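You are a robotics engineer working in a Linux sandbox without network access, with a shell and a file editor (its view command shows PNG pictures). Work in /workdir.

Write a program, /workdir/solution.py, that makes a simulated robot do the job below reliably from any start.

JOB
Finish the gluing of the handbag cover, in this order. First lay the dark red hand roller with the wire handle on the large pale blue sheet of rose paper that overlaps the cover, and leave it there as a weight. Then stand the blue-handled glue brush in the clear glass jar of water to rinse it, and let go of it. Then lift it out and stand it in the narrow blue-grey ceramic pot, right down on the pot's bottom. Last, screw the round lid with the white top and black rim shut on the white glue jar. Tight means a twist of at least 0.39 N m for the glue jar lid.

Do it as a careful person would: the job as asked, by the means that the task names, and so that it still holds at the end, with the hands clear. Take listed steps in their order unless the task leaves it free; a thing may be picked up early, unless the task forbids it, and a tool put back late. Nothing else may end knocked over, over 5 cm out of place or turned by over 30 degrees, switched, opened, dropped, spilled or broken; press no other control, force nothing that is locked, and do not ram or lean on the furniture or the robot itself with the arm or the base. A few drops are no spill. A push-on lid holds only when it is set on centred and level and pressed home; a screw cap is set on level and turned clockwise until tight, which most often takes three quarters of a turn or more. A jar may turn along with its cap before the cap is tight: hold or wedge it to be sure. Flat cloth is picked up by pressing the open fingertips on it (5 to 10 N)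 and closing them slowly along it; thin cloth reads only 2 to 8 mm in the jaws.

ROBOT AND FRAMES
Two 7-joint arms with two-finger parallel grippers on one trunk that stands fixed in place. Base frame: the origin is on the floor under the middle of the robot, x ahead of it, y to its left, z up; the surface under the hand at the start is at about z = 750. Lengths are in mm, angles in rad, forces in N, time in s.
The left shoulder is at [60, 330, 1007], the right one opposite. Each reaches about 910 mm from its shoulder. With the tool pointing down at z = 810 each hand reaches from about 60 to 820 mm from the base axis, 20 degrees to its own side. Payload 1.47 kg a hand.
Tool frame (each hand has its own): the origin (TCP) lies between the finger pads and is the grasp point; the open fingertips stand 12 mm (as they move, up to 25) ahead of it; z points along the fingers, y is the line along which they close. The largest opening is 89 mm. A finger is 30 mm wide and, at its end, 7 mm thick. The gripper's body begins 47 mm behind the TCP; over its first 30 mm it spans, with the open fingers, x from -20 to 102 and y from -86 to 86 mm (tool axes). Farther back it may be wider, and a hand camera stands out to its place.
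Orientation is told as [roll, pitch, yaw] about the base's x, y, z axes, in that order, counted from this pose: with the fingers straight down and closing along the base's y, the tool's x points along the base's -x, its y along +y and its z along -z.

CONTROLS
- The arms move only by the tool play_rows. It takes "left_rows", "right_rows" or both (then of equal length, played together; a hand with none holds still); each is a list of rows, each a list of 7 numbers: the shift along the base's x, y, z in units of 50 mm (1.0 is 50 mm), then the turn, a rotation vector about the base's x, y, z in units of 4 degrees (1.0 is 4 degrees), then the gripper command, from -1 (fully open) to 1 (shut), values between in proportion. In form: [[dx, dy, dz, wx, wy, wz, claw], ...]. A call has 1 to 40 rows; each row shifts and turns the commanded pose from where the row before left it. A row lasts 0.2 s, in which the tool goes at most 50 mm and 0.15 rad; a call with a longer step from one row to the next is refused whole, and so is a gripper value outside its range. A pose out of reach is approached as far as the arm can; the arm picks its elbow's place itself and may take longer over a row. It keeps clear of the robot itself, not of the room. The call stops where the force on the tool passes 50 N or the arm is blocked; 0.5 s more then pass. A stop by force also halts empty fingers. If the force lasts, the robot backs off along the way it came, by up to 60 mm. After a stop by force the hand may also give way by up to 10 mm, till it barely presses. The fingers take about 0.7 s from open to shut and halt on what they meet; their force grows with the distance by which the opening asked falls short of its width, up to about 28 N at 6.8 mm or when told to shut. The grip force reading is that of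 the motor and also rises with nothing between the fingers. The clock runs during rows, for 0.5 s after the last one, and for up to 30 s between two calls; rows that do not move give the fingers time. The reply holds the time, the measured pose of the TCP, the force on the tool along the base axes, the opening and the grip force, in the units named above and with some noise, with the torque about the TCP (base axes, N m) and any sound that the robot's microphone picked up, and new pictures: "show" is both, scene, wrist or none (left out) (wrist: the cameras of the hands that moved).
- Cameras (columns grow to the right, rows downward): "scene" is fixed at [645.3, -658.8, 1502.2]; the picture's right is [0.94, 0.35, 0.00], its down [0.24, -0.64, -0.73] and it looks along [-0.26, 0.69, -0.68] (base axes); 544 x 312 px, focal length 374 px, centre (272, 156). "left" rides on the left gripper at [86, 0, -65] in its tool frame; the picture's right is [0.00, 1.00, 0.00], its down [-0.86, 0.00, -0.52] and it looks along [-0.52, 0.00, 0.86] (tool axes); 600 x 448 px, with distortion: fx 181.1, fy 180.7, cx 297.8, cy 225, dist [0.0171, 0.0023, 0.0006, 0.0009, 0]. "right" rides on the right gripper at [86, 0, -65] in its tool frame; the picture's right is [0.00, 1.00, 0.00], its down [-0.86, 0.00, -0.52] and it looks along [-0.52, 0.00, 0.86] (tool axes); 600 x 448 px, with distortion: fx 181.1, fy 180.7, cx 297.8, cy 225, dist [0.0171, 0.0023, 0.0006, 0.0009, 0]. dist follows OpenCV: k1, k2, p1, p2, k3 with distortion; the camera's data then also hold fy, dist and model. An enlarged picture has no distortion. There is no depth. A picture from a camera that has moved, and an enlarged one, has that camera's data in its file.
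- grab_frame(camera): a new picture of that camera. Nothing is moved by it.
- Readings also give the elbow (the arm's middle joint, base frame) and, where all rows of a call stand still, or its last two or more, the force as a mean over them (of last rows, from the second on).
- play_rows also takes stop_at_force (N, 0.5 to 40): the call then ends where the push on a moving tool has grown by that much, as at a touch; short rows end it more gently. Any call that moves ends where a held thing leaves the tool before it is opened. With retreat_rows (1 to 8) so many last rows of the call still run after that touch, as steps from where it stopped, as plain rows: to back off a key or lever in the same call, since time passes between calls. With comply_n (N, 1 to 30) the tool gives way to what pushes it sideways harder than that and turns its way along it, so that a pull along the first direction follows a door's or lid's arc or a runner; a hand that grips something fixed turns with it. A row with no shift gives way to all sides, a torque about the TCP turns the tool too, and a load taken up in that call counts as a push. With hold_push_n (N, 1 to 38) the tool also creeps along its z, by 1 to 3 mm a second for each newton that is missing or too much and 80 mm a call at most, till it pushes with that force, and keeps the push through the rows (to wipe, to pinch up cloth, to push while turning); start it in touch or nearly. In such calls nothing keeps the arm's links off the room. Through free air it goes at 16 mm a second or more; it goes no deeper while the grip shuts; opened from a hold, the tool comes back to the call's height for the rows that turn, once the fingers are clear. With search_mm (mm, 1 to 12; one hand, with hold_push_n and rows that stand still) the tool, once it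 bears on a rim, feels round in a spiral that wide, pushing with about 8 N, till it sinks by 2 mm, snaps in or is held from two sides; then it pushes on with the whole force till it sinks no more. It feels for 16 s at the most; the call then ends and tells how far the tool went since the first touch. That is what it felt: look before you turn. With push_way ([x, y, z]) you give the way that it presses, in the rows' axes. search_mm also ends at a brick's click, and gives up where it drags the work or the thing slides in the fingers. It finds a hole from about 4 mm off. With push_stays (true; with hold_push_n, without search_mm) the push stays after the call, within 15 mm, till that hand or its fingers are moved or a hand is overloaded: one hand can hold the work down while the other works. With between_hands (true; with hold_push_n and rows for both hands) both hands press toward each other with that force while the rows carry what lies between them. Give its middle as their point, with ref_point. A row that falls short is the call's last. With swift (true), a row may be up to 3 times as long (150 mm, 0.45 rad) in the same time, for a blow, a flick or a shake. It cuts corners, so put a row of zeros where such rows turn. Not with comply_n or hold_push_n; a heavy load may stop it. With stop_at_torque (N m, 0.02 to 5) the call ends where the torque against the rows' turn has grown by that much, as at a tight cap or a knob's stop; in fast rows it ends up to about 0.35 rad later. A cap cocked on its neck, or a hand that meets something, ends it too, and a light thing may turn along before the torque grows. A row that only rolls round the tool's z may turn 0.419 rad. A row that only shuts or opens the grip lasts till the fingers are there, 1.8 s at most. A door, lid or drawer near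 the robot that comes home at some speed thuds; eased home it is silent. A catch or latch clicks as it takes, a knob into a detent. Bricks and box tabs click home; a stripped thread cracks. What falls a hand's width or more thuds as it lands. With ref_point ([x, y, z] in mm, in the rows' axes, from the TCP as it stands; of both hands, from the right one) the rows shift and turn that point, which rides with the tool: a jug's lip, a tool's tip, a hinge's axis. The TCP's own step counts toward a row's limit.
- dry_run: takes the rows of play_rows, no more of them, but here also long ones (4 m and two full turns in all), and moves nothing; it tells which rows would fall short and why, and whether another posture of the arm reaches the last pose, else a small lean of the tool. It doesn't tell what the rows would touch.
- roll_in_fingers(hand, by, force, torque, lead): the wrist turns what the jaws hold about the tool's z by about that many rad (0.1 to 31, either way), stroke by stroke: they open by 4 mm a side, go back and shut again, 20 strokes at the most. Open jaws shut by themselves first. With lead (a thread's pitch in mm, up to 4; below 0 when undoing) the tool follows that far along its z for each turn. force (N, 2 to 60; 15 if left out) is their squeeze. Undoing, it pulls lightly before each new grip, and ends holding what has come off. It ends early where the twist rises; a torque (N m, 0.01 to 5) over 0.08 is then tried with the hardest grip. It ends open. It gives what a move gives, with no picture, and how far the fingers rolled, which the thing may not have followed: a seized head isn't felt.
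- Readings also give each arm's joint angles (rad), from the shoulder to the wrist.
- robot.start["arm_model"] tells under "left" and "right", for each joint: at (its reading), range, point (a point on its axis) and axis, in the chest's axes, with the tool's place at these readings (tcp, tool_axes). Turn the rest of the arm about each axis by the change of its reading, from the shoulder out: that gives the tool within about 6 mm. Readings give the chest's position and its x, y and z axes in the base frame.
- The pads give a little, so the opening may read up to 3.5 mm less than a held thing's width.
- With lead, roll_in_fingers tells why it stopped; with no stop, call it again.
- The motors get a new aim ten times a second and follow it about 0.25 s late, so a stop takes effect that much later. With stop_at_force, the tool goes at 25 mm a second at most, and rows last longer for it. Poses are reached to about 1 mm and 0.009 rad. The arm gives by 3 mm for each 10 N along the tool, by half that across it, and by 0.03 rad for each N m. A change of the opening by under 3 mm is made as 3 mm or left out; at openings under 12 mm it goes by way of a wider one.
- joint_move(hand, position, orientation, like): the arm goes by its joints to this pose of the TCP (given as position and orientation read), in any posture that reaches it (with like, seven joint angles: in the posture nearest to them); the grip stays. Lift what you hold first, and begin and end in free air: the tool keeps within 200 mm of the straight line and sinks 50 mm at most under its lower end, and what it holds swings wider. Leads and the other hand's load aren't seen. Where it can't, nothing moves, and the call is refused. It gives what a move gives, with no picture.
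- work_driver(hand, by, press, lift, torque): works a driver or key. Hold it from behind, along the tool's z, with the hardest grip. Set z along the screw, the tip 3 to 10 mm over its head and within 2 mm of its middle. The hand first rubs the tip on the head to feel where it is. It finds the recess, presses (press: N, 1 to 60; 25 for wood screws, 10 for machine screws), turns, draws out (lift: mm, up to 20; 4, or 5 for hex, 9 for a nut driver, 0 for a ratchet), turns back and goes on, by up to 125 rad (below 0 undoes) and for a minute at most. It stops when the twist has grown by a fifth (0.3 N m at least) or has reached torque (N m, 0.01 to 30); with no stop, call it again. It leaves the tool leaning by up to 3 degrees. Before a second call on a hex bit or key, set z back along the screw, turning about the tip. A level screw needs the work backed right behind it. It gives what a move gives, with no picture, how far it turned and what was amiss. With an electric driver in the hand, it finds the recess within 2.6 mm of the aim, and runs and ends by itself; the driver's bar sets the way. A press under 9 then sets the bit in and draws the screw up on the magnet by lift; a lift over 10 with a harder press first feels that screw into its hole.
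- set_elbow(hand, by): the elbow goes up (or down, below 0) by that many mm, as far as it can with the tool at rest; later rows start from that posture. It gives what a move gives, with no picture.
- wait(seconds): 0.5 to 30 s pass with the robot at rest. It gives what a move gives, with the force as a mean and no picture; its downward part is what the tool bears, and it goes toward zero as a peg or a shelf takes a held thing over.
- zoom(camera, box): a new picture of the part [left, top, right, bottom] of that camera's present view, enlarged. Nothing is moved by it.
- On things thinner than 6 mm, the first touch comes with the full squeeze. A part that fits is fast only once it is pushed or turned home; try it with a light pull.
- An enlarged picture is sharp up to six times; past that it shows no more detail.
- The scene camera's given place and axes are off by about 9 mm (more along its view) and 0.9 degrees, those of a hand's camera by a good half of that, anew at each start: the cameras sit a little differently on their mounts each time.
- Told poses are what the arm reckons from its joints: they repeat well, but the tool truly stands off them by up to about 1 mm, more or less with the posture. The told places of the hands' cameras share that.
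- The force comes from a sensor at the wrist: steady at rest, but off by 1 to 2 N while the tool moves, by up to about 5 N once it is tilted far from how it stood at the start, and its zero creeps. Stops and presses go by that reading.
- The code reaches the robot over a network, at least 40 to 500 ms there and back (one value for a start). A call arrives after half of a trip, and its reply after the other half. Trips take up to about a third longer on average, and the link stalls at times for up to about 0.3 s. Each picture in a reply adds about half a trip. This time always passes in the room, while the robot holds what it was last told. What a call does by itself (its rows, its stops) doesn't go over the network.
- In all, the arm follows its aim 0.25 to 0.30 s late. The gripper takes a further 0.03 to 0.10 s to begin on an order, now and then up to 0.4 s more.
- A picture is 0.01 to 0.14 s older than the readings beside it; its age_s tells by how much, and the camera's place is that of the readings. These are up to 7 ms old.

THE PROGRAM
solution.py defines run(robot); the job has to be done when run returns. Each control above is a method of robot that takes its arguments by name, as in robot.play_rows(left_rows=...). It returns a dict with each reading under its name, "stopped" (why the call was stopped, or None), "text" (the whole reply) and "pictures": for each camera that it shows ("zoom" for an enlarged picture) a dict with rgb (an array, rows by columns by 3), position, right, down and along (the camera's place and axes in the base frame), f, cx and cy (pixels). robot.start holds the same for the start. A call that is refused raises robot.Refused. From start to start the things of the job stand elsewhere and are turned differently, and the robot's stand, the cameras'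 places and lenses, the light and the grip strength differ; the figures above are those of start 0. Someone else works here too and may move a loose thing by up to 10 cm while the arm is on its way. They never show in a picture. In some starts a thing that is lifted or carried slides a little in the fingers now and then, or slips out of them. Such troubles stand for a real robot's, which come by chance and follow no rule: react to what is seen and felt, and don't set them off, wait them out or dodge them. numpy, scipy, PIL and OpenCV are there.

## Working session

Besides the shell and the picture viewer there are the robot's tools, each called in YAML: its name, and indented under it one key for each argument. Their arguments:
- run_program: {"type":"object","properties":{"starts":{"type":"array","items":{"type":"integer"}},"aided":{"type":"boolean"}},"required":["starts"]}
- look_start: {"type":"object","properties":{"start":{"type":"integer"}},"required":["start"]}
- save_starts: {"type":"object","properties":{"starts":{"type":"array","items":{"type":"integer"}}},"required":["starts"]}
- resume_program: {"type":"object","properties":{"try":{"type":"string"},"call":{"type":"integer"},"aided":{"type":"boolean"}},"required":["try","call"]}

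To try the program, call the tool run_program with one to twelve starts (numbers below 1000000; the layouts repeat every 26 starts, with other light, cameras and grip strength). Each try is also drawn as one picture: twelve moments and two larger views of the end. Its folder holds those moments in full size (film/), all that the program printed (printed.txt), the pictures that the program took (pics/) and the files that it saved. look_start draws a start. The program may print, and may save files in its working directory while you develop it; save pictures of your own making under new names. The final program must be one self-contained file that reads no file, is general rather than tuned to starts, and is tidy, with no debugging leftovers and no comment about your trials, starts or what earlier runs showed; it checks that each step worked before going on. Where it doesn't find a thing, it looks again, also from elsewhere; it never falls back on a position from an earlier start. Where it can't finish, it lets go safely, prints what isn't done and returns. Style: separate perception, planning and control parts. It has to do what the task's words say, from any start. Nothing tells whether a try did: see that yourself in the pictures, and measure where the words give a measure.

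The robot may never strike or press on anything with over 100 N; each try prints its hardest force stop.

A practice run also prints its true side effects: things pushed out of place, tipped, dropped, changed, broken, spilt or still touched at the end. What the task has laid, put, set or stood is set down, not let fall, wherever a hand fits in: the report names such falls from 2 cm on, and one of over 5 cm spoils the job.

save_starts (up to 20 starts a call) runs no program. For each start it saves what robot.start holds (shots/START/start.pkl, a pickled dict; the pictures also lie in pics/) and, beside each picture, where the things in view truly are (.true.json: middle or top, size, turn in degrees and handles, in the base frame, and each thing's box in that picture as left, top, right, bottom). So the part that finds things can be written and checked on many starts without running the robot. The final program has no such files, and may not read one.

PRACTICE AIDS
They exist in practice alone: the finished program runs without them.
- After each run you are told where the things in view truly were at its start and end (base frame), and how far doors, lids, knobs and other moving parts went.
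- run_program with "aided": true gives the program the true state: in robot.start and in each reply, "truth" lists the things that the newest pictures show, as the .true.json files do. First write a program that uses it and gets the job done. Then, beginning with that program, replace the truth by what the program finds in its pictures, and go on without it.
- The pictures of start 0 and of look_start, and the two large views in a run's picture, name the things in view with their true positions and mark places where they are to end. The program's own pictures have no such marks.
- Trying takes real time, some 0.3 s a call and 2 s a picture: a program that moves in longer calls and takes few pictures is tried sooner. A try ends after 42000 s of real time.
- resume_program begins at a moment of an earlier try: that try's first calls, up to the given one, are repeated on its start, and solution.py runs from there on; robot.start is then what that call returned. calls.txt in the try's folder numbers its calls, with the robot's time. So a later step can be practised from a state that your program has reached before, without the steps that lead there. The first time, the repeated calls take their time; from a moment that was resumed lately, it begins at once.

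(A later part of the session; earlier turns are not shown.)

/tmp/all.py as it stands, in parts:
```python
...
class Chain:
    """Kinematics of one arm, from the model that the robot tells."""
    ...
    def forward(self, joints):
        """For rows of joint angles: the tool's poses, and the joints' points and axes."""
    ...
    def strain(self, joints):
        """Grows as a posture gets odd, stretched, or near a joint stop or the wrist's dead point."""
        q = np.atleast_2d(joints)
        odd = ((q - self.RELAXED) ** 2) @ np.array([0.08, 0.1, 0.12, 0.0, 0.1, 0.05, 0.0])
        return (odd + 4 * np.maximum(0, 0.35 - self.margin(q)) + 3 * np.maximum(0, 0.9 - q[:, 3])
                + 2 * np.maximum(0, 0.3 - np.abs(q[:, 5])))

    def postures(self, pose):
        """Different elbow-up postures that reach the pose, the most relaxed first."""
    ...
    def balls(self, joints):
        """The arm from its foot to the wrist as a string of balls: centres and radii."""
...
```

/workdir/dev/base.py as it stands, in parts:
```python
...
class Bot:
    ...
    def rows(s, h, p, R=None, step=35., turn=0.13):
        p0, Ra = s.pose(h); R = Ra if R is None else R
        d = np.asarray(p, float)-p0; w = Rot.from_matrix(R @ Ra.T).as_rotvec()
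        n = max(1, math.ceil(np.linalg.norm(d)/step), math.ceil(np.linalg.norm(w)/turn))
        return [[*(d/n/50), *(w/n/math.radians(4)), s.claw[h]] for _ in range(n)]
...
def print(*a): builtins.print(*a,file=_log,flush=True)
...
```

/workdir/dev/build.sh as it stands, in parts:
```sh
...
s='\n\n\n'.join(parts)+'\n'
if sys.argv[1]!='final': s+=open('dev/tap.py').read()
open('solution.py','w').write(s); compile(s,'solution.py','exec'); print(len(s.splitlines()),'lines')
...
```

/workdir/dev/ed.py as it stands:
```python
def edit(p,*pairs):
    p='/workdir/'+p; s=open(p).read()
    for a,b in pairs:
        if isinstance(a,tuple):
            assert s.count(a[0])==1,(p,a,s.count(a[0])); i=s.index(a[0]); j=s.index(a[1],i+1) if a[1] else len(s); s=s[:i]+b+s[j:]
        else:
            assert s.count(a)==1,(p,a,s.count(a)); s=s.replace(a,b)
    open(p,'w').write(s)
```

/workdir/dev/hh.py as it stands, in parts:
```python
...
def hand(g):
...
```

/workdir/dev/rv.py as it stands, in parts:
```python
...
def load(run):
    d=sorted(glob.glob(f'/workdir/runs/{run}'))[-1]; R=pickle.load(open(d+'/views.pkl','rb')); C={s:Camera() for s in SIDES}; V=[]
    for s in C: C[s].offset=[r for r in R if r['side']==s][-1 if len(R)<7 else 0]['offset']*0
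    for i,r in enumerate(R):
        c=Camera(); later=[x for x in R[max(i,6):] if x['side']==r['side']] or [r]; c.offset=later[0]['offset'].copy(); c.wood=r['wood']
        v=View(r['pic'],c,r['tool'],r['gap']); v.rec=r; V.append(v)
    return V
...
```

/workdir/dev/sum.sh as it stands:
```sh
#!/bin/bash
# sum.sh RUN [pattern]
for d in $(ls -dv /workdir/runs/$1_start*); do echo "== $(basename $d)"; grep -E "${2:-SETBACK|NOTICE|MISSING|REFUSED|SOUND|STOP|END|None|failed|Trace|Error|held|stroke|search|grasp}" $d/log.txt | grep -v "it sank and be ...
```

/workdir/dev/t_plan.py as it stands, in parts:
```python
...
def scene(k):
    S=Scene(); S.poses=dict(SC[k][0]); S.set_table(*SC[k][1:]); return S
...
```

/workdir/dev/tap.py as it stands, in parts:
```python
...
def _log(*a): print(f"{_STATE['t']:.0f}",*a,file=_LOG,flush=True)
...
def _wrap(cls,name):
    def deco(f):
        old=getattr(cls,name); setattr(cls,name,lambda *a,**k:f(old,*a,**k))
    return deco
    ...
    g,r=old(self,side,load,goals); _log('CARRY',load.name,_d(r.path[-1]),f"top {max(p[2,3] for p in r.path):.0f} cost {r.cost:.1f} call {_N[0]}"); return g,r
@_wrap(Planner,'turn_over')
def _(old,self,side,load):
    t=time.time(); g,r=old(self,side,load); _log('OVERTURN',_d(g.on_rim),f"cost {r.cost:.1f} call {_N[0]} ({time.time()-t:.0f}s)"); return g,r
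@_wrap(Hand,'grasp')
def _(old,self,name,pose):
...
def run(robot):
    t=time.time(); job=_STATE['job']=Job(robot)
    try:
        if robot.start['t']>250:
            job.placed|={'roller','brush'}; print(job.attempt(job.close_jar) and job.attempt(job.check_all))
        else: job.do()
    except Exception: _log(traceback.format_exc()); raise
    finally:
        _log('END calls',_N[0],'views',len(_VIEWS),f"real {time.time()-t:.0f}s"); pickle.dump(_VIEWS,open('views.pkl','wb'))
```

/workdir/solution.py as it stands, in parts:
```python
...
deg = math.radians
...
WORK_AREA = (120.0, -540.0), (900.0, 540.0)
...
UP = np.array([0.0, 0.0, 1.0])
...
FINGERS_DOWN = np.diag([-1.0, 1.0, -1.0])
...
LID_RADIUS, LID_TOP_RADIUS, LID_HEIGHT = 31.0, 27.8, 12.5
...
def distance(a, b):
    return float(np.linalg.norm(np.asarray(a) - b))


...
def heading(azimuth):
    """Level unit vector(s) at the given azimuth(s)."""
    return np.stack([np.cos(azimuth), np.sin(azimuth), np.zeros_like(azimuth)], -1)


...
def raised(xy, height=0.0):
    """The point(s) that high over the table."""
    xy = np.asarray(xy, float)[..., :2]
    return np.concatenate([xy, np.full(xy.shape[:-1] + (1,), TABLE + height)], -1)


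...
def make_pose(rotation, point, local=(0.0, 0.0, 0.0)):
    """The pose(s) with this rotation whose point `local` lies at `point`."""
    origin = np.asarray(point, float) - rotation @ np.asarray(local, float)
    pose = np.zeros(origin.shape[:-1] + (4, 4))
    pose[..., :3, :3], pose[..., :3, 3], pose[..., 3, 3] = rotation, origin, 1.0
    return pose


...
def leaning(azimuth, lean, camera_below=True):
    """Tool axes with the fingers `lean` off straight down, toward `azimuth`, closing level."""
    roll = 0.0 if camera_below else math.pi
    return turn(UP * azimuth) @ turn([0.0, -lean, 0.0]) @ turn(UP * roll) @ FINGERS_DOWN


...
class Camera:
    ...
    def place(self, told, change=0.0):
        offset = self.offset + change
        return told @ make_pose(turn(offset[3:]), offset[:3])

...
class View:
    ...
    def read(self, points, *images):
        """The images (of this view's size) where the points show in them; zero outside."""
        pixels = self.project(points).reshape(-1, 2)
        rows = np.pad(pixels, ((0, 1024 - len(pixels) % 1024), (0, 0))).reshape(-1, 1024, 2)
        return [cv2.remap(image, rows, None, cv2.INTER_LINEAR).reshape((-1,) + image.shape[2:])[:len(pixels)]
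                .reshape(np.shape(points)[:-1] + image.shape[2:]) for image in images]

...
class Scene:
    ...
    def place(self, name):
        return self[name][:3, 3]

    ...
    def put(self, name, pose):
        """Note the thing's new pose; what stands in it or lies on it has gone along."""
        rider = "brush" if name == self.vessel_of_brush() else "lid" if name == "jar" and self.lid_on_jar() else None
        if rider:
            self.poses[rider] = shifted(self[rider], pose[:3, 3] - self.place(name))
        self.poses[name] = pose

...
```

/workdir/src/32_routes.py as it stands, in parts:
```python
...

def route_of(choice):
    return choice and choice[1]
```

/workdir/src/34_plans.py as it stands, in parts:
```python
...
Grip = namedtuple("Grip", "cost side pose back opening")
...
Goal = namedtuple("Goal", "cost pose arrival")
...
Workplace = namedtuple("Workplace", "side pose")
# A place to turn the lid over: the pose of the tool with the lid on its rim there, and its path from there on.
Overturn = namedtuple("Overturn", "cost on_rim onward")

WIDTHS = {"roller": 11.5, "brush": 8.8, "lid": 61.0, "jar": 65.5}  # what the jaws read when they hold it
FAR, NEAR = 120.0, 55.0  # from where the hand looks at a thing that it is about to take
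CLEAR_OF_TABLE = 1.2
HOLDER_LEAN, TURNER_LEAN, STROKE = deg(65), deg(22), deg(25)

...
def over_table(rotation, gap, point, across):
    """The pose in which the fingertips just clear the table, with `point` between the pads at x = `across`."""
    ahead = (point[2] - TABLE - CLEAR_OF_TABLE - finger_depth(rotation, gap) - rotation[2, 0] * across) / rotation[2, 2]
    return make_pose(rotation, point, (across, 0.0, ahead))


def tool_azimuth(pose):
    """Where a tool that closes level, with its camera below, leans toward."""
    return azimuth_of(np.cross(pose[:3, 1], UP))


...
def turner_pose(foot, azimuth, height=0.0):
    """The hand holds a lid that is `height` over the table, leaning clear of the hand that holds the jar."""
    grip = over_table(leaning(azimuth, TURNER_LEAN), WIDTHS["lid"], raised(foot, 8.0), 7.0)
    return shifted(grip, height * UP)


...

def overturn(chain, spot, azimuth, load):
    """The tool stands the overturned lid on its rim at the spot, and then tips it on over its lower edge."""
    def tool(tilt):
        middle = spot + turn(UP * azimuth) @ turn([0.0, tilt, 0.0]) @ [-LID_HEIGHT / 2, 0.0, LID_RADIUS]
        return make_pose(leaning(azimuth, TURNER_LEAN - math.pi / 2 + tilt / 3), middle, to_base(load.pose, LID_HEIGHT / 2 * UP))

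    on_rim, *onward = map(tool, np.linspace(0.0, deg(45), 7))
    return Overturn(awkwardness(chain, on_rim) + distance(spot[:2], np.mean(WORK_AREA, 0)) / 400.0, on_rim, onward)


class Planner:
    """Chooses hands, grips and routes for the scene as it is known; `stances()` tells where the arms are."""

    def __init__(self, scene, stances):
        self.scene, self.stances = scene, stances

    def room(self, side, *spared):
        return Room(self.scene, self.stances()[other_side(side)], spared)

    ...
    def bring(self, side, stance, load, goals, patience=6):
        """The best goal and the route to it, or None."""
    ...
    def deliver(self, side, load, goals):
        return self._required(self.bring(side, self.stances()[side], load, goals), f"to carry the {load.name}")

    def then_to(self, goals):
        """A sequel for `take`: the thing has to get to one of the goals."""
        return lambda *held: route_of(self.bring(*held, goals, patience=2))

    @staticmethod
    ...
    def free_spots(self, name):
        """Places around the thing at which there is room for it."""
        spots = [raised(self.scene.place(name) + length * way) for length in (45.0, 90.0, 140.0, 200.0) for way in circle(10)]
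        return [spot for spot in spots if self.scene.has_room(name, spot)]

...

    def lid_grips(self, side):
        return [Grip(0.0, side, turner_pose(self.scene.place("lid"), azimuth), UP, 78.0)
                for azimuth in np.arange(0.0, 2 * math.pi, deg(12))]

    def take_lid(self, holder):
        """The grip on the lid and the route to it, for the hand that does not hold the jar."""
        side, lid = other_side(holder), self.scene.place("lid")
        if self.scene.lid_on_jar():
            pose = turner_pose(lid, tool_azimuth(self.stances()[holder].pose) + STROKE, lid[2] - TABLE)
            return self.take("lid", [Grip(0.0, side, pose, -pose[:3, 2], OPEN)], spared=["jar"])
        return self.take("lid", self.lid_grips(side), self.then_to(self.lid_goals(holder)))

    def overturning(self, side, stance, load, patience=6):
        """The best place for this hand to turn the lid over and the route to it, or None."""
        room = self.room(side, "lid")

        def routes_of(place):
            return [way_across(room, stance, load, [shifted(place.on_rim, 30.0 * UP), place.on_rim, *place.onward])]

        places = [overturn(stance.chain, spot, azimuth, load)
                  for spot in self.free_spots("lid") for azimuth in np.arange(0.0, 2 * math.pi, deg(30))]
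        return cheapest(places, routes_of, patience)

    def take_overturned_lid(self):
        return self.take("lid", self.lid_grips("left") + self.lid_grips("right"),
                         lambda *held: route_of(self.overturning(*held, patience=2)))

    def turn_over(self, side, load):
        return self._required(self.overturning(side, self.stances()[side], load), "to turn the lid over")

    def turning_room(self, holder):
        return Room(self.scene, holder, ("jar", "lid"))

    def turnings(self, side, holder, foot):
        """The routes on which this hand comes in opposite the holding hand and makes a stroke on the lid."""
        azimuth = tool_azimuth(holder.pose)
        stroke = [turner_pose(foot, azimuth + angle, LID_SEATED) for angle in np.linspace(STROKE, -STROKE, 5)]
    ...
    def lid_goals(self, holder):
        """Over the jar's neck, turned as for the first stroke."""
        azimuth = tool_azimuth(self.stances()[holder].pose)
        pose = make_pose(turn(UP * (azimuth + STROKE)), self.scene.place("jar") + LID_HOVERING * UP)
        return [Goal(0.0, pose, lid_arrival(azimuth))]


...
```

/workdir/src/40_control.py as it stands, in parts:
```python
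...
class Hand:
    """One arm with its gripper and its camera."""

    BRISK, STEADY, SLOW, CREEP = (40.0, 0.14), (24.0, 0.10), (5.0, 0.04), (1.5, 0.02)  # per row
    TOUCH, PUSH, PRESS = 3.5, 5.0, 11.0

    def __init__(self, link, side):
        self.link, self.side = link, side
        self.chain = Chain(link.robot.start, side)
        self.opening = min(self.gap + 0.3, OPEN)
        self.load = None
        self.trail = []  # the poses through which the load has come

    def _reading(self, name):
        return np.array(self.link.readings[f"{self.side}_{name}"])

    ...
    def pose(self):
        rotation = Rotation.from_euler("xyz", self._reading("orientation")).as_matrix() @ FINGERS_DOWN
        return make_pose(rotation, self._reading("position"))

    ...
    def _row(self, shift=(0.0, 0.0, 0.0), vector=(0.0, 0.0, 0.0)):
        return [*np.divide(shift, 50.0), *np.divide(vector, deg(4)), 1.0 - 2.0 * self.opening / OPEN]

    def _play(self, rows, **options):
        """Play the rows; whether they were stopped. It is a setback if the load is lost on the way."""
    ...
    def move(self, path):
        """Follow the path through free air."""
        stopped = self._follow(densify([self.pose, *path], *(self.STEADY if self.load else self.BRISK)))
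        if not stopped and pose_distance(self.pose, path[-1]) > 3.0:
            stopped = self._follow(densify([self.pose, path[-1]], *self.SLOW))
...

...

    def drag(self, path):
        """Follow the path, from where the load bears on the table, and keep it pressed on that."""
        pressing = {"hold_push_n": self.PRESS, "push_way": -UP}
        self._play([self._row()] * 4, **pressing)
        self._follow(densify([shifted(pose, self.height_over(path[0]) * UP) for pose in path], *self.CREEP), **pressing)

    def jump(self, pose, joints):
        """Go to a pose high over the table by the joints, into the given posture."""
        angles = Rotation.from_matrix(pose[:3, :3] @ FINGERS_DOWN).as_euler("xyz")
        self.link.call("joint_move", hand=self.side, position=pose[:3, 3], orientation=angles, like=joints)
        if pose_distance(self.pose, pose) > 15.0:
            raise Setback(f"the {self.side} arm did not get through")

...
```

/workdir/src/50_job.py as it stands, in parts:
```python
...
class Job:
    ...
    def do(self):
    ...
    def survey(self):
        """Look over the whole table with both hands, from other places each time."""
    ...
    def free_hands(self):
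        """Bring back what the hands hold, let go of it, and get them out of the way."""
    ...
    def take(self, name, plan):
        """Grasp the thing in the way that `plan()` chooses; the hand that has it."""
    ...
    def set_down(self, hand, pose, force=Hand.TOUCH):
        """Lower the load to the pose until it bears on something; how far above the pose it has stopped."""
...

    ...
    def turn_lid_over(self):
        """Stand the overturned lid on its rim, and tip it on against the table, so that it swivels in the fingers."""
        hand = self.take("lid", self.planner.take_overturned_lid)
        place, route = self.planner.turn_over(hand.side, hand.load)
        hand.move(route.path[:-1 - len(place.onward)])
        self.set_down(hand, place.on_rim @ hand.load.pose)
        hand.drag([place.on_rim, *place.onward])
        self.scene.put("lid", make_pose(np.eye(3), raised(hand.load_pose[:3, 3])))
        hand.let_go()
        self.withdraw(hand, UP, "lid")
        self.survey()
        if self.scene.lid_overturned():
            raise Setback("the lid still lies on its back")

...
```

View /workdir/v/rv.png

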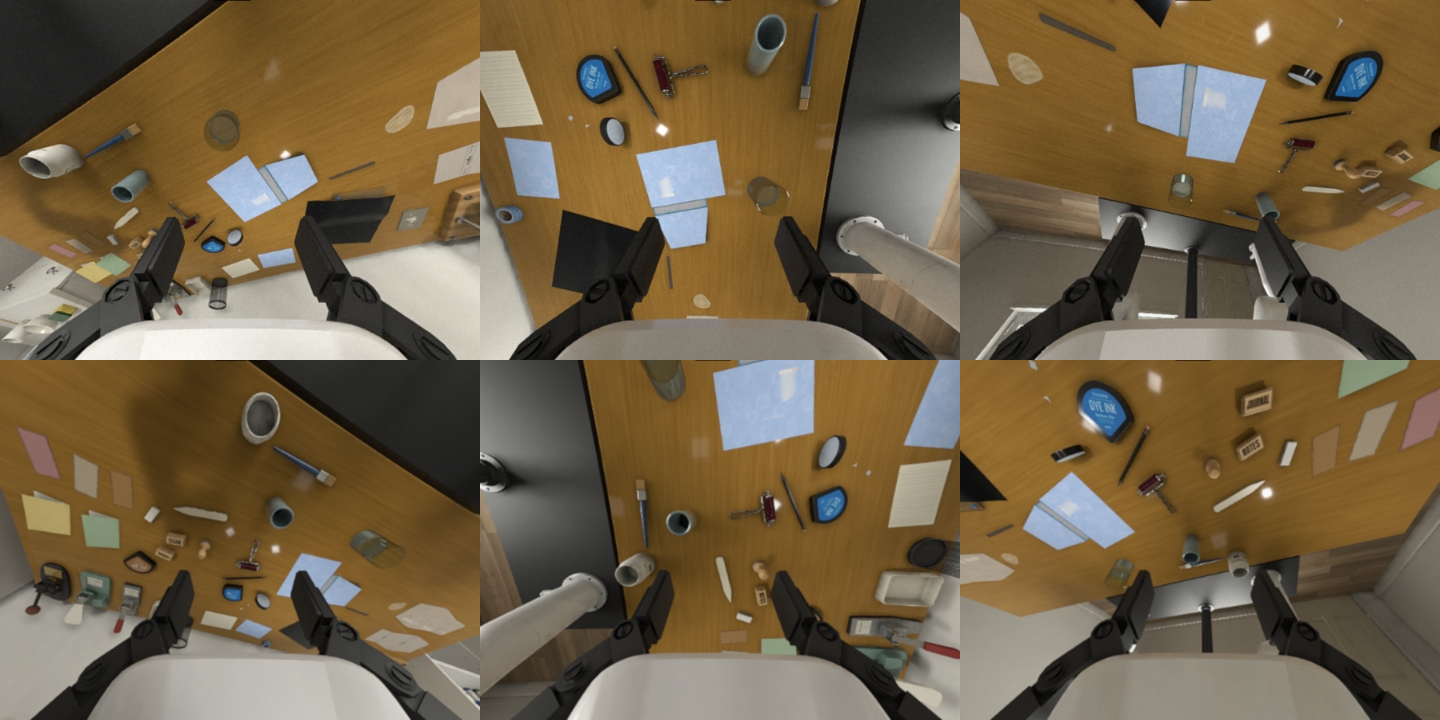

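```bash
cd /workdir; python - <<'PY'
import sys; sys.path.insert(0,'dev')
from ed import edit
edit('src/34_plans.py',
(('# A place to turn the lid over','WIDTHS = {'),'\n'),
(('def overturn(chain','class Planner:'),''),
('HOLDER_LEAN, TURNER_LEAN, STROKE = deg(65), deg(22), deg(25)','HOLDER_LEAN, TURNER_LEAN, FLIPPER_LEAN, STROKE = deg(65), deg(22), deg(36), deg(25)'),
(('    def lid_grips(self, side):','    def take_lid('),''),
('''        return self.take("lid", self.lid_grips(side), self.then_to(self.lid_goals(holder)))
''','''        grips = [Grip(0.0, side, turner_pose(lid, azimuth), UP, 78.0) for azimuth in np.arange(0.0, 2 * math.pi, deg(12))]
        return self.take("lid", grips, self.then_to(self.lid_goals(holder)))
'''),
(('    def overturning(self','    def turning_room('),'''    def take_overturned_lid(self):
        lid = raised(self.scene.place("lid"), 8.0)
        grips = [Grip(0.0, side, over_table(leaning(azimuth, FLIPPER_LEAN), WIDTHS["lid"], lid, 9.0), UP, 78.0)
                 for side in SIDES for azimuth in np.arange(0.0, 2 * math.pi, deg(12))]
        return self.take("lid", grips, self.then_to(self.rim_goals()))

    def rim_goals(self):
        """The overturned lid on its rim, tilted a little past upright, on a free spot toward the table's middle."""
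        return [Goal(distance(spot[:2], np.mean(WORK_AREA, 0)) / 400.0,
                     make_pose(leaning(azimuth, -FLIPPER_LEAN - HOLDER_LEAN), spot + LID_RADIUS * UP, LID_HEIGHT / 2 * UP), [30.0 * UP])
                for spot in self.free_spots("lid") for azimuth in np.arange(0.0, 2 * math.pi, deg(30))]

'''),
('''        return lambda *held: route_of(self.bring(*held, goals, patience=2))
''','''        return lambda side, stance, load: (self.bring(side, stance, load, goals, patience=2) or (None, None))[1]
'''))
edit('src/32_routes.py',(('\n\ndef route_of',None),''))
edit('src/40_control.py',(('''    def drag(self''','''    def jump('''),'''    def drag(self, shift):
        """Press the load on what it bears on, and then shift it along that."""
        count = math.ceil(np.linalg.norm(shift) / self.CREEP[0])
        self._play([self._row()] * 7 + [self._row(shift / count)] * count, hold_push_n=self.PRESS, push_way=-UP)

'''),('3.5, 5.0, 11.0','3.5, 5.0, 15.0'))
edit('src/50_job.py',
(('''        place, route = self.planner.turn_over''','''        self.scene.put("lid", make_pose'''),'''        goal, route = self.planner.deliver(hand.side, hand.load, self.planner.rim_goals())
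        hand.move(route.path[:-1])
        self.set_down(hand, goal.pose)
        hand.drag(20.0 * heading(tool_azimuth(hand.pose)))
'''))
edit('dev/tap.py',(("@_wrap(Planner,'turn_over')","@_wrap(Hand,'grasp')"),'''@_wrap(Hand,'drag')
def _(old,self,s):
    b=self.pose[:3,3]
    try: old(self,s)
    finally: _log(' drag',self.pose[:3,3]-b,'F',self._reading('contact_force'),self.gap,self._reading('grasp_force'))
'''))
PY
cat > dev/fliptest.py <<'PY'
s=open('/workdir/solution.py').read()
s=s.replace("        else: job.do()\n","""        else:
            global held_pose
            hp=held_pose
            held_pose=lambda n,p,t: hp(n,p@make_pose(FINGERS_DOWN,LID_HEIGHT*UP) if p[2,2]>0 else p,t)
            job.survey()
            for k in range(4):
                try: job.turn_lid_over(); print('upright',end=' | ')
                except Setback as e:
                    print(e,end=' | ')
                    if 'still lies' not in str(e): job.free_hands(); job.survey()
""")
open('/workdir/solution.py','w').write(s)
PY
dev/build.sh; python dev/fliptest.py
```

```text
2095 lines
```

run_program:
  starts: [1045,999997,2604]
  aided: true

```text
start 1045: the program crashed; ended at 266 s after 99 calls; force stops 3, the hardest at 65 N; side effects: none; picture: runs/018_start1045/film.png
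truly, at the start (base frame, mm): brayer middle [597.0, 10.0, 753.0], turned -77.0 degrees; rose paper middle [618.0, 247.0, 751.0], its own corners [[502.0, 303.0, 750.0], [527.0, 157.0, 750.0], [734.0, 192.0, 750.0], [709.0, 338.0, 751.0]], 100% lying open; glue brush middle [320.0, 3.0, 757.0], turned 0.0 degrees; rinse jar top [378.0, 300.0, 755.0], turned 6.0 degrees; brush pot top [342.0, -288.0, 755.0], turned 111.0 degrees; glue jar middle [319.0, -175.0, 787.0], turned 9.0 degrees; rinsing jar middle [378.0, 300.0, 797.0], turned 6.0 degrees; brush pot middle [342.0, -288.0, 792.0], turned 111.0 degrees; brayer roller middle [647.0, 22.0, 761.0], turned to 0.0 degrees (shut 0.0, open 360.0); bone folder middle [535.0, -184.0, 753.0], turned -76.0 degrees; handbag cover middle [641.0, 275.0, 750.0], turned -80.0 degrees; handbag cover spine middle [630.0, 338.0, 751.0], turned to -0.4 degrees (shut 90.0, open 0.0); pencil middle [707.0, 36.0, 754.0], turned -62.0 degrees; ink dauber middle [630.0, -140.0, 783.0], turned -90.0 degrees; handbag cover back panel middle [619.0, 397.0, 757.0], turned to -7.8 degrees (shut 90.0, open 0.0); eraser middle [595.0, -305.0, 756.0], turned -20.0 degrees
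truly, at the end (base frame, mm): 
truly, parts that move: brayer roller turns from 0 (shut) to 360 (open) degrees: 0 at the start, 0 to 0 on the way, 0 at the end; handbag cover spine turns from 90 (shut) to 0 (open) degrees: -0.4 at the start, -0.4 to -0.4 on the way, -0.4 at the end; handbag cover back panel turns from 90 (shut) to 0 (open) degrees: -7.8 at the start, -7.8 to -7.8 on the way, -7.8 at the end; green card leaf turns from 180 (shut) to 0 (open) degrees: 158 at the start, 158 to 158 on the way, 158 at the end
the lid still lies on its back | upright | the left arm did not get through | Traceback (most recent call last):
  File "solution.py", line 2098, in run
    try: job.turn_lid_over(); print('upright',end=' | ')
         ~~~~~~~~~~~~~~~~~^^
  File "solution.py", line 1908, in turn_lid_over
    self.withdraw(hand, UP, "lid")
    ~~~~~~~~~~~~~^^^^^^^^^^^^^^^^^
  File "solution.py", line 1777, in withdraw
    hand.move(way_out(self.planner.room(hand.side, *spared), hand.stance, back))
    ~~~~~~~~~^^^^^^^^^^^^^^^^^^^^^^^^^^^^^^^^^^^^^^^^^^^^^^^^^^^^^^^^^^^^^^^^^^^
  File "solution.py", line 1995, in <lambda>
    old=getattr(cls,name); setattr(cls,name,lambda *a,**k:f(old,*a,**k))
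                                                          ~^^^^^^^^^^^^
  File "solution.py", line 2067, in _
    try: old(self,path)
         ~~~^^^^^^^^^^^
  File "solution.py", line 1549, in move
    raise Setback(f"the {self.side} arm did not get through")
<run_path>.Setback: the left arm did not get through

During handling of the above exception, another exception occurred:

Traceback (most recent call last):
  File "solution.py", line 2101, in run
    if 'still lies' not in str(e): job.free_hands(); job.survey()
                                                     ~~~~~~~~~~^^
  File "solution.py", line 1712, in survey
    self.park(hand)
    ~~~~~~~~~^^^^^^
  File "solution.py", line 1772, in park
    self.travel(hand, parking_pose(hand.side))
    ~~~~~~~~~~~^^^^^^^^^^^^^^^^^^^^^^^^^^^^^^^
  File "solution.py", line 1768, in travel
    raise Setback(f"the {hand.side} arm did not get through")
<run_path>.Setback: the left arm did not get through

start 999997: the program ran to its end; ended at 420 s after 136 calls; force stops 0; side effects: none; picture: runs/018_start999997/film.png
truly, at the start (base frame, mm): brayer middle [547.0, -90.0, 753.0], turned -78.0 degrees; rose paper middle [568.0, 147.0, 751.0], its own corners [[452.0, 203.0, 750.0], [477.0, 57.0, 750.0], [684.0, 92.0, 750.0], [659.0, 238.0, 751.0]], 100% lying open; glue brush middle [270.0, -97.0, 757.0], turned 0.0 degrees; rinse jar top [358.0, 186.0, 755.0], turned 29.0 degrees; brush pot top [382.0, -109.0, 755.0], turned 0.0 degrees; glue jar middle [249.0, -235.0, 787.0], turned -7.0 degrees; rinsing jar middle [358.0, 186.0, 797.0], turned 29.0 degrees; handbag cover middle [591.0, 175.0, 750.0], turned -80.0 degrees; brush pot middle [382.0, -109.0, 792.0], turned 0.0 degrees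; handbag cover spine middle [580.0, 238.0, 751.0], turned to -0.4 degrees (shut 90.0, open 0.0); bone folder middle [485.0, -284.0, 753.0], turned -76.0 degrees; handbag cover back panel middle [569.0, 297.0, 757.0], turned to -7.8 degrees (shut 90.0, open 0.0); ink dauber middle [580.0, -240.0, 783.0], turned -90.0 degrees; brayer roller middle [597.0, -79.0, 761.0], turned to 0.0 degrees (shut 0.0, open 360.0); rubber stamp middle [590.0, -325.0, 763.0], turned -78.0 degrees; eraser middle [545.0, -405.0, 756.0], turned -20.0 degrees
truly, at the end (base frame, mm): brayer middle [546.0, -90.0, 753.0], turned -78.0 degrees; rose paper middle [568.0, 147.0, 751.0], its own corners [[452.0, 203.0, 750.0], [477.0, 57.0, 750.0], [684.0, 92.0, 750.0], [659.0, 238.0, 751.0]], 100% lying open; glue brush middle [270.0, -97.0, 757.0], turned 0.0 degrees; rinse jar top [358.0, 186.0, 755.0], turned 29.0 degrees; brush pot top [382.0, -109.0, 755.0], turned 0.0 degrees; glue jar middle [249.0, -235.0, 787.0], turned -7.0 degrees
truly, parts that move: handbag cover spine turns from 90 (shut) to 0 (open) degrees: -0.4 at the start, -0.4 to -0.4 on the way, -0.4 at the end; handbag cover back panel turns from 90 (shut) to 0 (open) degrees: -7.8 at the start, -7.8 to -7.8 on the way, -7.8 at the end; brayer roller turns from 0 (shut) to 360 (open) degrees: 0 at the start, 0 to 6.8 on the way, 5.8 at the end; handbag cover top strip turns from 90 (shut) to 0 (open) degrees: 97.9 at the start, 97.9 to 97.9 on the way, 97.9 at the end; green card leaf turns from 180 (shut) to 0 (open) degrees: 158 at the start, 158 to 158 on the way, 158 at the end
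the lid has slipped out of the fingers | the lid has slipped out of the fingers | the lid still lies on its back | upright |

start 2604: the program ran to its end; ended at 451 s after 159 calls; force stops 0; side effects: none; picture: runs/018_start2604/film.png
truly, at the start (base frame, mm): brayer middle [597.0, 10.0, 753.0], turned -78.0 degrees; rose paper middle [618.0, 247.0, 751.0], its own corners [[502.0, 303.0, 750.0], [527.0, 157.0, 750.0], [734.0, 192.0, 750.0], [709.0, 338.0, 751.0]], 100% lying open; glue brush middle [320.0, 3.0, 757.0], turned 0.0 degrees; rinse jar top [380.0, 205.0, 755.0], turned -51.0 degrees; brush pot top [445.0, -350.0, 755.0], turned -29.0 degrees; glue jar middle [313.0, -166.0, 787.0], turned -110.0 degrees; rinsing jar middle [380.0, 205.0, 797.0], turned -51.0 degrees; brush pot middle [445.0, -350.0, 792.0], turned -29.0 degrees; bone folder middle [535.0, -184.0, 753.0], turned -76.0 degrees; handbag cover middle [641.0, 275.0, 750.0], turned -80.0 degrees; brayer roller middle [647.0, 21.0, 761.0], turned to 0.0 degrees (shut 0.0, open 360.0); eraser middle [595.0, -305.0, 756.0], turned -20.0 degrees; ink dauber middle [630.0, -140.0, 783.0], turned -90.0 degrees; handbag cover spine middle [630.0, 338.0, 751.0], turned to -0.4 degrees (shut 90.0, open 0.0); rubber stamp middle [640.0, -225.0, 763.0], turned -78.0 degrees; card tag middle [565.0, -385.0, 750.0], turned -84.0 degrees
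truly, at the end (base frame, mm): brayer middle [597.0, 11.0, 753.0], turned -78.0 degrees; rose paper middle [618.0, 247.0, 751.0], its own corners [[502.0, 303.0, 750.0], [527.0, 157.0, 750.0], [734.0, 192.0, 750.0], [709.0, 338.0, 751.0]], 100% lying open; glue brush middle [320.0, 3.0, 757.0], turned 0.0 degrees; rinse jar top [380.0, 205.0, 755.0], turned -51.0 degrees; brush pot top [445.0, -350.0, 755.0], turned -29.0 degrees; glue jar middle [313.0, -166.0, 787.0], turned -110.0 degrees; brush pot middle [445.0, -350.0, 792.0], turned -29.0 degrees
truly, parts that move: brayer roller turns from 0 (shut) to 360 (open) degrees: 0 at the start, -1.3 to 0.2 on the way, -1.3 at the end; handbag cover spine turns from 90 (shut) to 0 (open) degrees: -0.4 at the start, -0.4 to -0.4 on the way, -0.4 at the end; handbag cover back panel turns from 90 (shut) to 0 (open) degrees: -7.8 at the start, -7.8 to -7.8 on the way, -7.8 at the end; green card leaf turns from 180 (shut) to 0 (open) degrees: 158 at the start, 158 to 158 on the way, 158 at the end; handbag cover flap turns from 90 (shut) to 0 (open) degrees: 90.3 at the start, 90.3 to 90.3 on the way, 90.3 at the end; handbag cover top strip turns from 90 (shut) to 0 (open) degrees: 97.9 at the start, 97.9 to 97.9 on the way, 97.9 at the end
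the lid still lies on its back | upright | the lid is not to be seen | the lid has slipped out of the fingers |
```

```bash
cd /workdir; dev/sum.sh 018 "survey|drag|review lid|SETB|STOP|SOUND" 400 | sed 's/paper.*brush [0-9.]*err[^]]*]/ /' | cut -c1-120
```

```text
== 018_start1045
36 survey v 0   lid 1.8err[-0.8 -1.   0.2] 
66  review lid v [6] moved 2.1 m1.66 err[-1.2  1.   0.2] 
68  review lid v [7] moved 1.2 m1.68 err[-2.1  0.3  0.2] 
92  drag [-10.6   7.2  -7.3] F [ 9.5 -1.8 13.5] 60.8 22.0
128 survey v 8   lid 1.2err[-161.8   18.7    0.2] 
149  review lid v [14] moved 7.7 m1.87 err[-159.8   11.2    0.2] 
150  review lid v [15] moved 0.1 m1.91 err[-159.9   11.3    0.2] 
175  drag [-16.8  -0.5  -6. ] F [ 0.5  2.  11.2] 60.2 20.5
209 survey v 16   lid 1.6err[-0.1  0.7  0.2] 
231  review lid v [22] moved 2.7 m1.66 err[ 1.2 -1.7  0.2] 
232  review lid v [23] moved 0.1 m1.70 err[ 1.1 -1.8  0.2] 
256 STOP 91 stopped in row 20 (left hand): the arm was blocked (hand on something outside); the commanded pose is now th
256  drag [-10.2  -0.7  -3.7] F [ 0.3 -0.2  0. ] 60.8 20.6
258 STOP 93 stopped in row 1 (left hand): the arm was blocked (arm near the robot's body); the commanded pose is now the
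258 SETBACK the left arm did not get through call 93
262 STOP 96 stopped in row 1 (left hand): the arm was blocked (arm near the robot's body); the commanded pose is now the
264 STOP 97 stopped (left hand): the force on the tool passed its limit at 63 N (the readings are from after the stop); 
265 STOP 98 stopped (left hand): the force on the tool passed its limit at 56 N (the readings are from after the stop); 
266 STOP 99 stopped (left hand): the force on the tool passed its limit at 65 N (the readings are from after the stop); 
    if 'still lies' not in str(e): job.free_hands(); job.survey()
  File "solution.py", line 1712, in survey
== 018_start2604
40 survey v 0   lid 1.8err[-0.6  0.4  0.2] 
72  review lid v [6] moved 1.2 m1.54 err[0.2 1.3 0.2] 
74  review lid v [7] moved 0.3 m1.52 err[0.1 1.  0.2] 
100  drag [-12.9   7.8  -6.7] F [ 3.6 -3.1 12.2] 61.2 27.9
137 survey v 8   lid 1.8err[-0.8 -0.6  0.2] 
160  review lid v [14] moved 2.5 m2.07 err[ 1.3 -2.   0.2] 
161  review lid v [15] moved 0.3 m2.10 err[ 1.  -2.1  0.2] 
188  drag [-15.2  -0.5  -4.8] F [ 1.6  0.8 12. ] 60.0 25.3
225 survey v 16   lid 1.8err[0.1 1.  0.2] 
252  review lid v [22] moved 1.7 m1.63 err[ 0.9 -0.5  0.2] 
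254  review lid v [23] moved 0.1 m1.65 err[ 0.9 -0.4  0.2] 
280  drag [-16.5   0.   -6.3] F [ 3.4 -1.5 11.4] 61.2 27.5
319 survey v 24   MISSING
319  review lid v [31, 33] moved None m0.00 err[ 22.  132.6   0.2] 
319 SETBACK the lid is not to be seen call 113
358 survey v 34   lid 1.8err[ 21.1 133.5   0.2] 
391  review lid v [40] moved 1.5 m1.51 err[ 22.  132.2   0.2] 
392  review lid v [41] moved 1.1 m2.08 err[ 23.  131.8   0.2] 
412 STOP 141 stopped in row 9 (right hand): the held thing left the tool; the commanded pose is now the measured one
412 SETBACK the lid has slipped out of the fingers call 141
451 survey v 42   lid 1.3err[ 0.3 -0.6 -1.8] 
== 018_start999997
39 survey v 0   lid 1.8err[-0.1  0.7  0.2] 
66  review lid v [6] moved 0.3 m1.58 err[-0.4  0.6  0.2] 
67  review lid v [7] moved 0.4 m1.58 err[-0.5  0.2  0.2] 
82 STOP 26 stopped in row 23 (right hand): the held thing left the tool; the commanded pose is now the measured one
82 SOUND heard: thud
82 SETBACK the lid has slipped out of the fingers call 26
121 survey v 8   lid 1.7err[0.5 0.5 0.2] 
154  review lid v [14] moved 1.3 m1.67 err[-0.8  0.7  0.2] 
156  review lid v [15] moved 0.3 m1.70 err[-1.   0.8  0.2] 
167 STOP 54 stopped in row 6 (right hand): the held thing left the tool; the commanded pose is now the measured one
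167 SETBACK the lid has slipped out of the fingers call 54
207 survey v 16   lid 1.8err[ 0.8 -0.4  0.2] 
247  review lid v [22] moved 1.2 m1.68 err[-0.4 -0.4  0.2] 
248  review lid v [23] moved 0.6 m1.72 err[-0.9 -0.1  0.2] 
280  drag [-12.8   7.3  -5.7] F [4.  1.5 8.4] 61.1 28.4
320 survey v 24   lid 1.5err[-28.1  56.3   0.2] 
352  review lid v [30] moved 3.7 m1.87 err[-31.4  54.6   0.2] 
353  review lid v [31] moved 0.9 m1.86 err[-31.9  55.3   0.2] 
382  drag [-14.    9.6  -7.4] F [ 0.9  2.6 12.5] 60.8 27.1
420 survey v 32   lid 1.7err[-0.2  0.1  0.2] 
```

```bash
cd /workdir; tail -32 runs/018_start1045/log.txt | head -16 | cut -c1-260; python - <<'PY'
import glob,cv2,numpy as np
f=sorted(glob.glob('/workdir/runs/018_start1045/film/*')); print(f[-2:])
cv2.imwrite('/workdir/v/rv.png',np.hstack([cv2.imread(x) for x in f[-2:]]))
PY
grep -n "move failed\|CARRY" runs/018_start1045/log.txt | cut -c1-220
```

```text
    self.withdraw(hand, UP, "lid")
    ~~~~~~~~~~~~~^^^^^^^^^^^^^^^^^
  File "solution.py", line 1777, in withdraw
    hand.move(way_out(self.planner.room(hand.side, *spared), hand.stance, back))
    ~~~~~~~~~^^^^^^^^^^^^^^^^^^^^^^^^^^^^^^^^^^^^^^^^^^^^^^^^^^^^^^^^^^^^^^^^^^^
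  File "solution.py", line 1995, in <lambda>
    old=getattr(cls,name); setattr(cls,name,lambda *a,**k:f(old,*a,**k))
                                                          ~^^^^^^^^^^^^
  File "solution.py", line 2067, in _
    try: old(self,path)
         ~~~^^^^^^^^^^^
  File "solution.py", line 1549, in move
    raise Setback(f"the {self.side} arm did not get through")
<run_path>.Setback: the left arm did not get through

During handling of the above exception, another exception occurred:
['/workdir/runs/018_start1045/film/10_251s.png', '/workdir/runs/018_start1045/film/11_266s.png']
7:74 CARRY lid [549.6 -52.2 779.4] az-30/64.9 top 832 cost 2.7 call 25
16:156 CARRY lid [484.3 -51.7 779.5] az-0/65.1 top 832 cost 2.0 call 56
25:239 CARRY lid [501.3  81.4 779.6] az-0/65.1 top 810 cost 2.2 call 87
30:258  move failed [490.7  80.6 772.1] az-0/66.7 for [ 490.7   80.6 1070. ] az-0/66.7 [2.03, 1.42, -1.03, 2.58, 0.27, -0.54, 1.46] [ 0.4 -0.1 -0.5]
33:262  move failed [490.7  80.6 772. ] az-0/66.7 for [ 490.7   80.6 1070. ] az-0/66.7 [2.03, 1.42, -1.03, 2.58, 0.27, -0.54, 1.46] [ 0.5  0.1 -0.4]
```

View /workdir/v/rv.png

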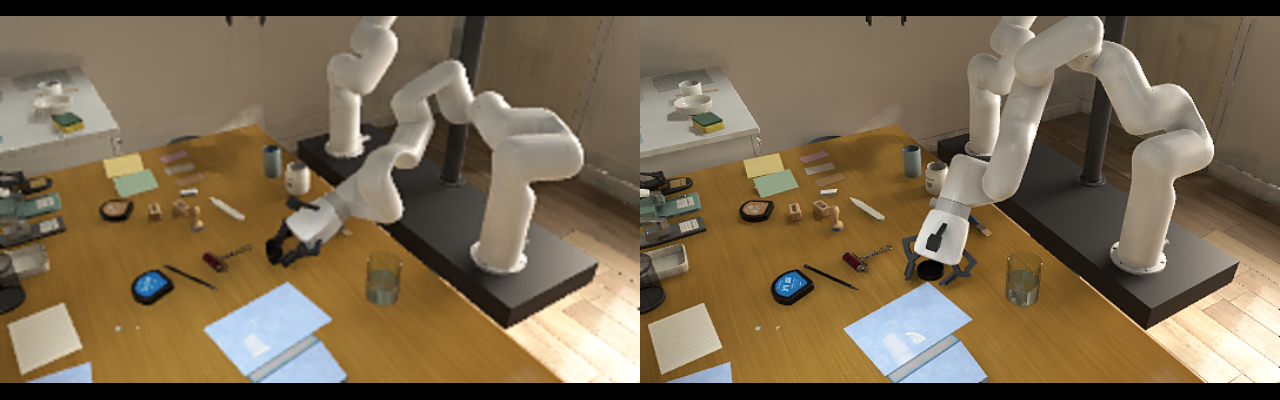

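```bash
cd /workdir; cat > /tmp/a.py <<'PY'
import sys; sys.path.insert(0,'/workdir/dev')
from rv import *
st=pickle.load(open(sorted(glob.glob('/workdir/shots/*/start.pkl'))[0],'rb'))
C={s:Chain(st,s) for s in SIDES}; rows=[]
for d in sorted(glob.glob('/workdir/runs/01[0-3]*')):
    R=pickle.load(open(d+'/views.pkl','rb'))
    for i,r in enumerate(R):
        for s,(p,q,g) in r['stances'].items():
            B=C[s].balls(q)[5:]; e=C[s].forward(q)[1][0,3]
            rows.append((e[2],q[5],(np.linalg.norm(B[:,:2]-[-30,0],axis=1)-B[:,3]).min(),q[3],C[s].strain(q)[0],d[-15:],i,s,q.round(2).tolist()))
for c,name in ((0,'elbow z'),(1,'q5'),(2,'pole')):
    seen=set(); print(name)
    for r in sorted(rows,key=lambda r:r[c]):
        if r[5] in seen: continue
        seen.add(r[5]); print('  ',np.round(r[:5],2).tolist(),*r[5:])
        if len(seen)>3: break
q=np.array([2.03, 1.42, -1.03, 2.58, 0.27, -0.54, 1.46]); print(C['left'].forward(q)[1][0].round(), C['left'].high,C['left'].low)
p=C['left'].forward(q)[0][0]
for x in C['left'].postures(p): print(x.round(2),C['left'].strain(x))
print(st.keys())
PY
python /tmp/a.py
```

```text
elbow z
   [1075.22, -0.58, 215.13, 1.49, 0.37] uns/012_start34 53 left [0.81, 1.17, 0.29, 1.49, -0.41, -0.58, -0.06]
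   [1075.33, -0.59, 215.41, 1.5, 0.37] 013_start910008 54 left [0.81, 1.17, 0.3, 1.5, -0.38, -0.59, -0.09]
   [1079.38, -0.58, 214.9, 1.52, 0.37] runs/011_start8 34 left [0.81, 1.16, 0.3, 1.52, -0.36, -0.58, -0.11]
   [1104.92, -0.75, 131.95, 1.79, 0.34] runs/011_start9 50 left [1.29, 1.07, -0.42, 1.79, 0.13, -0.75, 0.36]
q5
   [1154.5, -1.28, 82.56, 2.31, 0.5] uns/012_start30 52 left [1.05, 0.88, 0.32, 2.31, 0.56, -1.28, -0.22]
   [1157.16, -1.28, 83.21, 2.33, 0.49] runs/010_start4 34 left [1.03, 0.87, 0.33, 2.33, 0.55, -1.28, -0.21]
   [1157.53, -1.28, 83.02, 2.33, 0.49] s/013_start2604 54 left [1.05, 0.87, 0.32, 2.33, 0.56, -1.28, -0.22]
   [1154.99, -1.25, 88.32, 2.28, 0.49] s/013_start1045 66 left [1.04, 0.88, 0.32, 2.28, 0.56, -1.25, -0.23]
pole
   [1304.24, 1.19, -23.16, 2.27, 0.29] /013_start26003 26 right [1.42, -0.15, 0.29, 2.27, -1.33, 1.19, -1.1]
   [1304.3, 1.18, -21.72, 2.29, 0.29] runs/010_start3 19 right [1.42, -0.16, 0.28, 2.29, -1.34, 1.18, -1.1]
   [1303.41, 1.21, -21.55, 2.23, 0.3] 013_start520000 26 right [1.41, -0.09, 0.3, 2.23, -1.36, 1.21, -1.07]
   [1303.49, 1.21, -21.12, 2.22, 0.3] uns/011_start26 17 right [1.44, -0.1, 0.28, 2.22, -1.35, 1.21, -1.08]
[[  60.  330. 1007.]
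 [  60.  330. 1007.]
 [ -69.   70. 1051.]
 [ -30.   47. 1024.]
 [ 261.  156.  861.]
 [ 261.  156.  861.]
 [ 354.   80.  830.]] [3.1 2.1 3.1 3.2 3.1 3.1 3.1] [-3.1 -2.  -3.1 -0.1 -3.1 -1.7 -3.1]
[ 1.2  0.9 -0.2  2.4  0.9 -1.1  0.3] [0.5]
[ 1.6  1.1 -0.6  2.5  0.9 -0.8  0.6] [0.5]
[ 0.7  0.9  0.3  2.3  0.8 -1.4 -0.1] [0.9]
[ 0.4  0.5  0.4  2.5 -2.3  1.1  2.8] [1.2]
dict_keys(['stopped', 'text', 't', 'left_position', 'left_orientation', 'left_contact_force', 'left_wrist_torque', 'left_finger_gap', 'left_grasp_force', 'left_joint angles', 'left_elbow', 'right_position', 'right_orientation', 'right_contact_force', 'right_wrist_torque', 'right_finger_gap', 'right_grasp_force', 'right_joint angles', 'right_elbow', 'chest position', 'chest axes', 'pictures', 'arm_model'])
```

```bash
cd /workdir; ls; ls src dev; wc -l src/*; cat dev/build.sh
```

```text
dev
pics
runs
shots
solution.py
src
start0
tab.py
v
dev:
base.py
build.sh
c1.py
data.py
e1.py
e2.py
e3.py
e4.py
e5.py
ed.py
fliptest.py
hh.py
lib.py
mont.py
mounts.pkl
rv.py
scenes.pkl
show.sh
sum.sh
t_al.py
t_br.py
t_c2.py
t_c3.py
t_cal.py
t_cal2.py
t_cal3.py
t_col.py
t_kin.py
t_lid.py
t_nb.py
t_o.py
t_ov.py
t_ph.py
t_plan.py
t_prof.py
t_rv.py
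t_scene.py
t_st.py
t_sv.py
tap.py
truth.pkl
viz.py

src:
00_head.py
10_geometry.py
20_views.py
22_shapes.py
24_fitting.py
26_scene.py
30_kinematics.py
32_routes.py
34_plans.py
40_control.py
50_job.py
   29 src/00_head.py
  216 src/10_geometry.py
  124 src/20_views.py
  181 src/22_shapes.py
  164 src/24_fitting.py
  206 src/26_scene.py
   99 src/30_kinematics.py
  151 src/32_routes.py
  292 src/34_plans.py
  180 src/40_control.py
  332 src/50_job.py
 1974 total
#!/bin/bash
# build.sh [final]
cd /workdir; python - "$1" <<'PY'
import glob,sys
parts=[open(f).read().strip('\n') for f in sorted(glob.glob('src/*.py'))]
s='\n\n\n'.join(parts)+'\n'
if sys.argv[1]!='final': s+=open('dev/tap.py').read()
open('solution.py','w').write(s); compile(s,'solution.py','exec'); print(len(s.splitlines()),'lines')
PY
```

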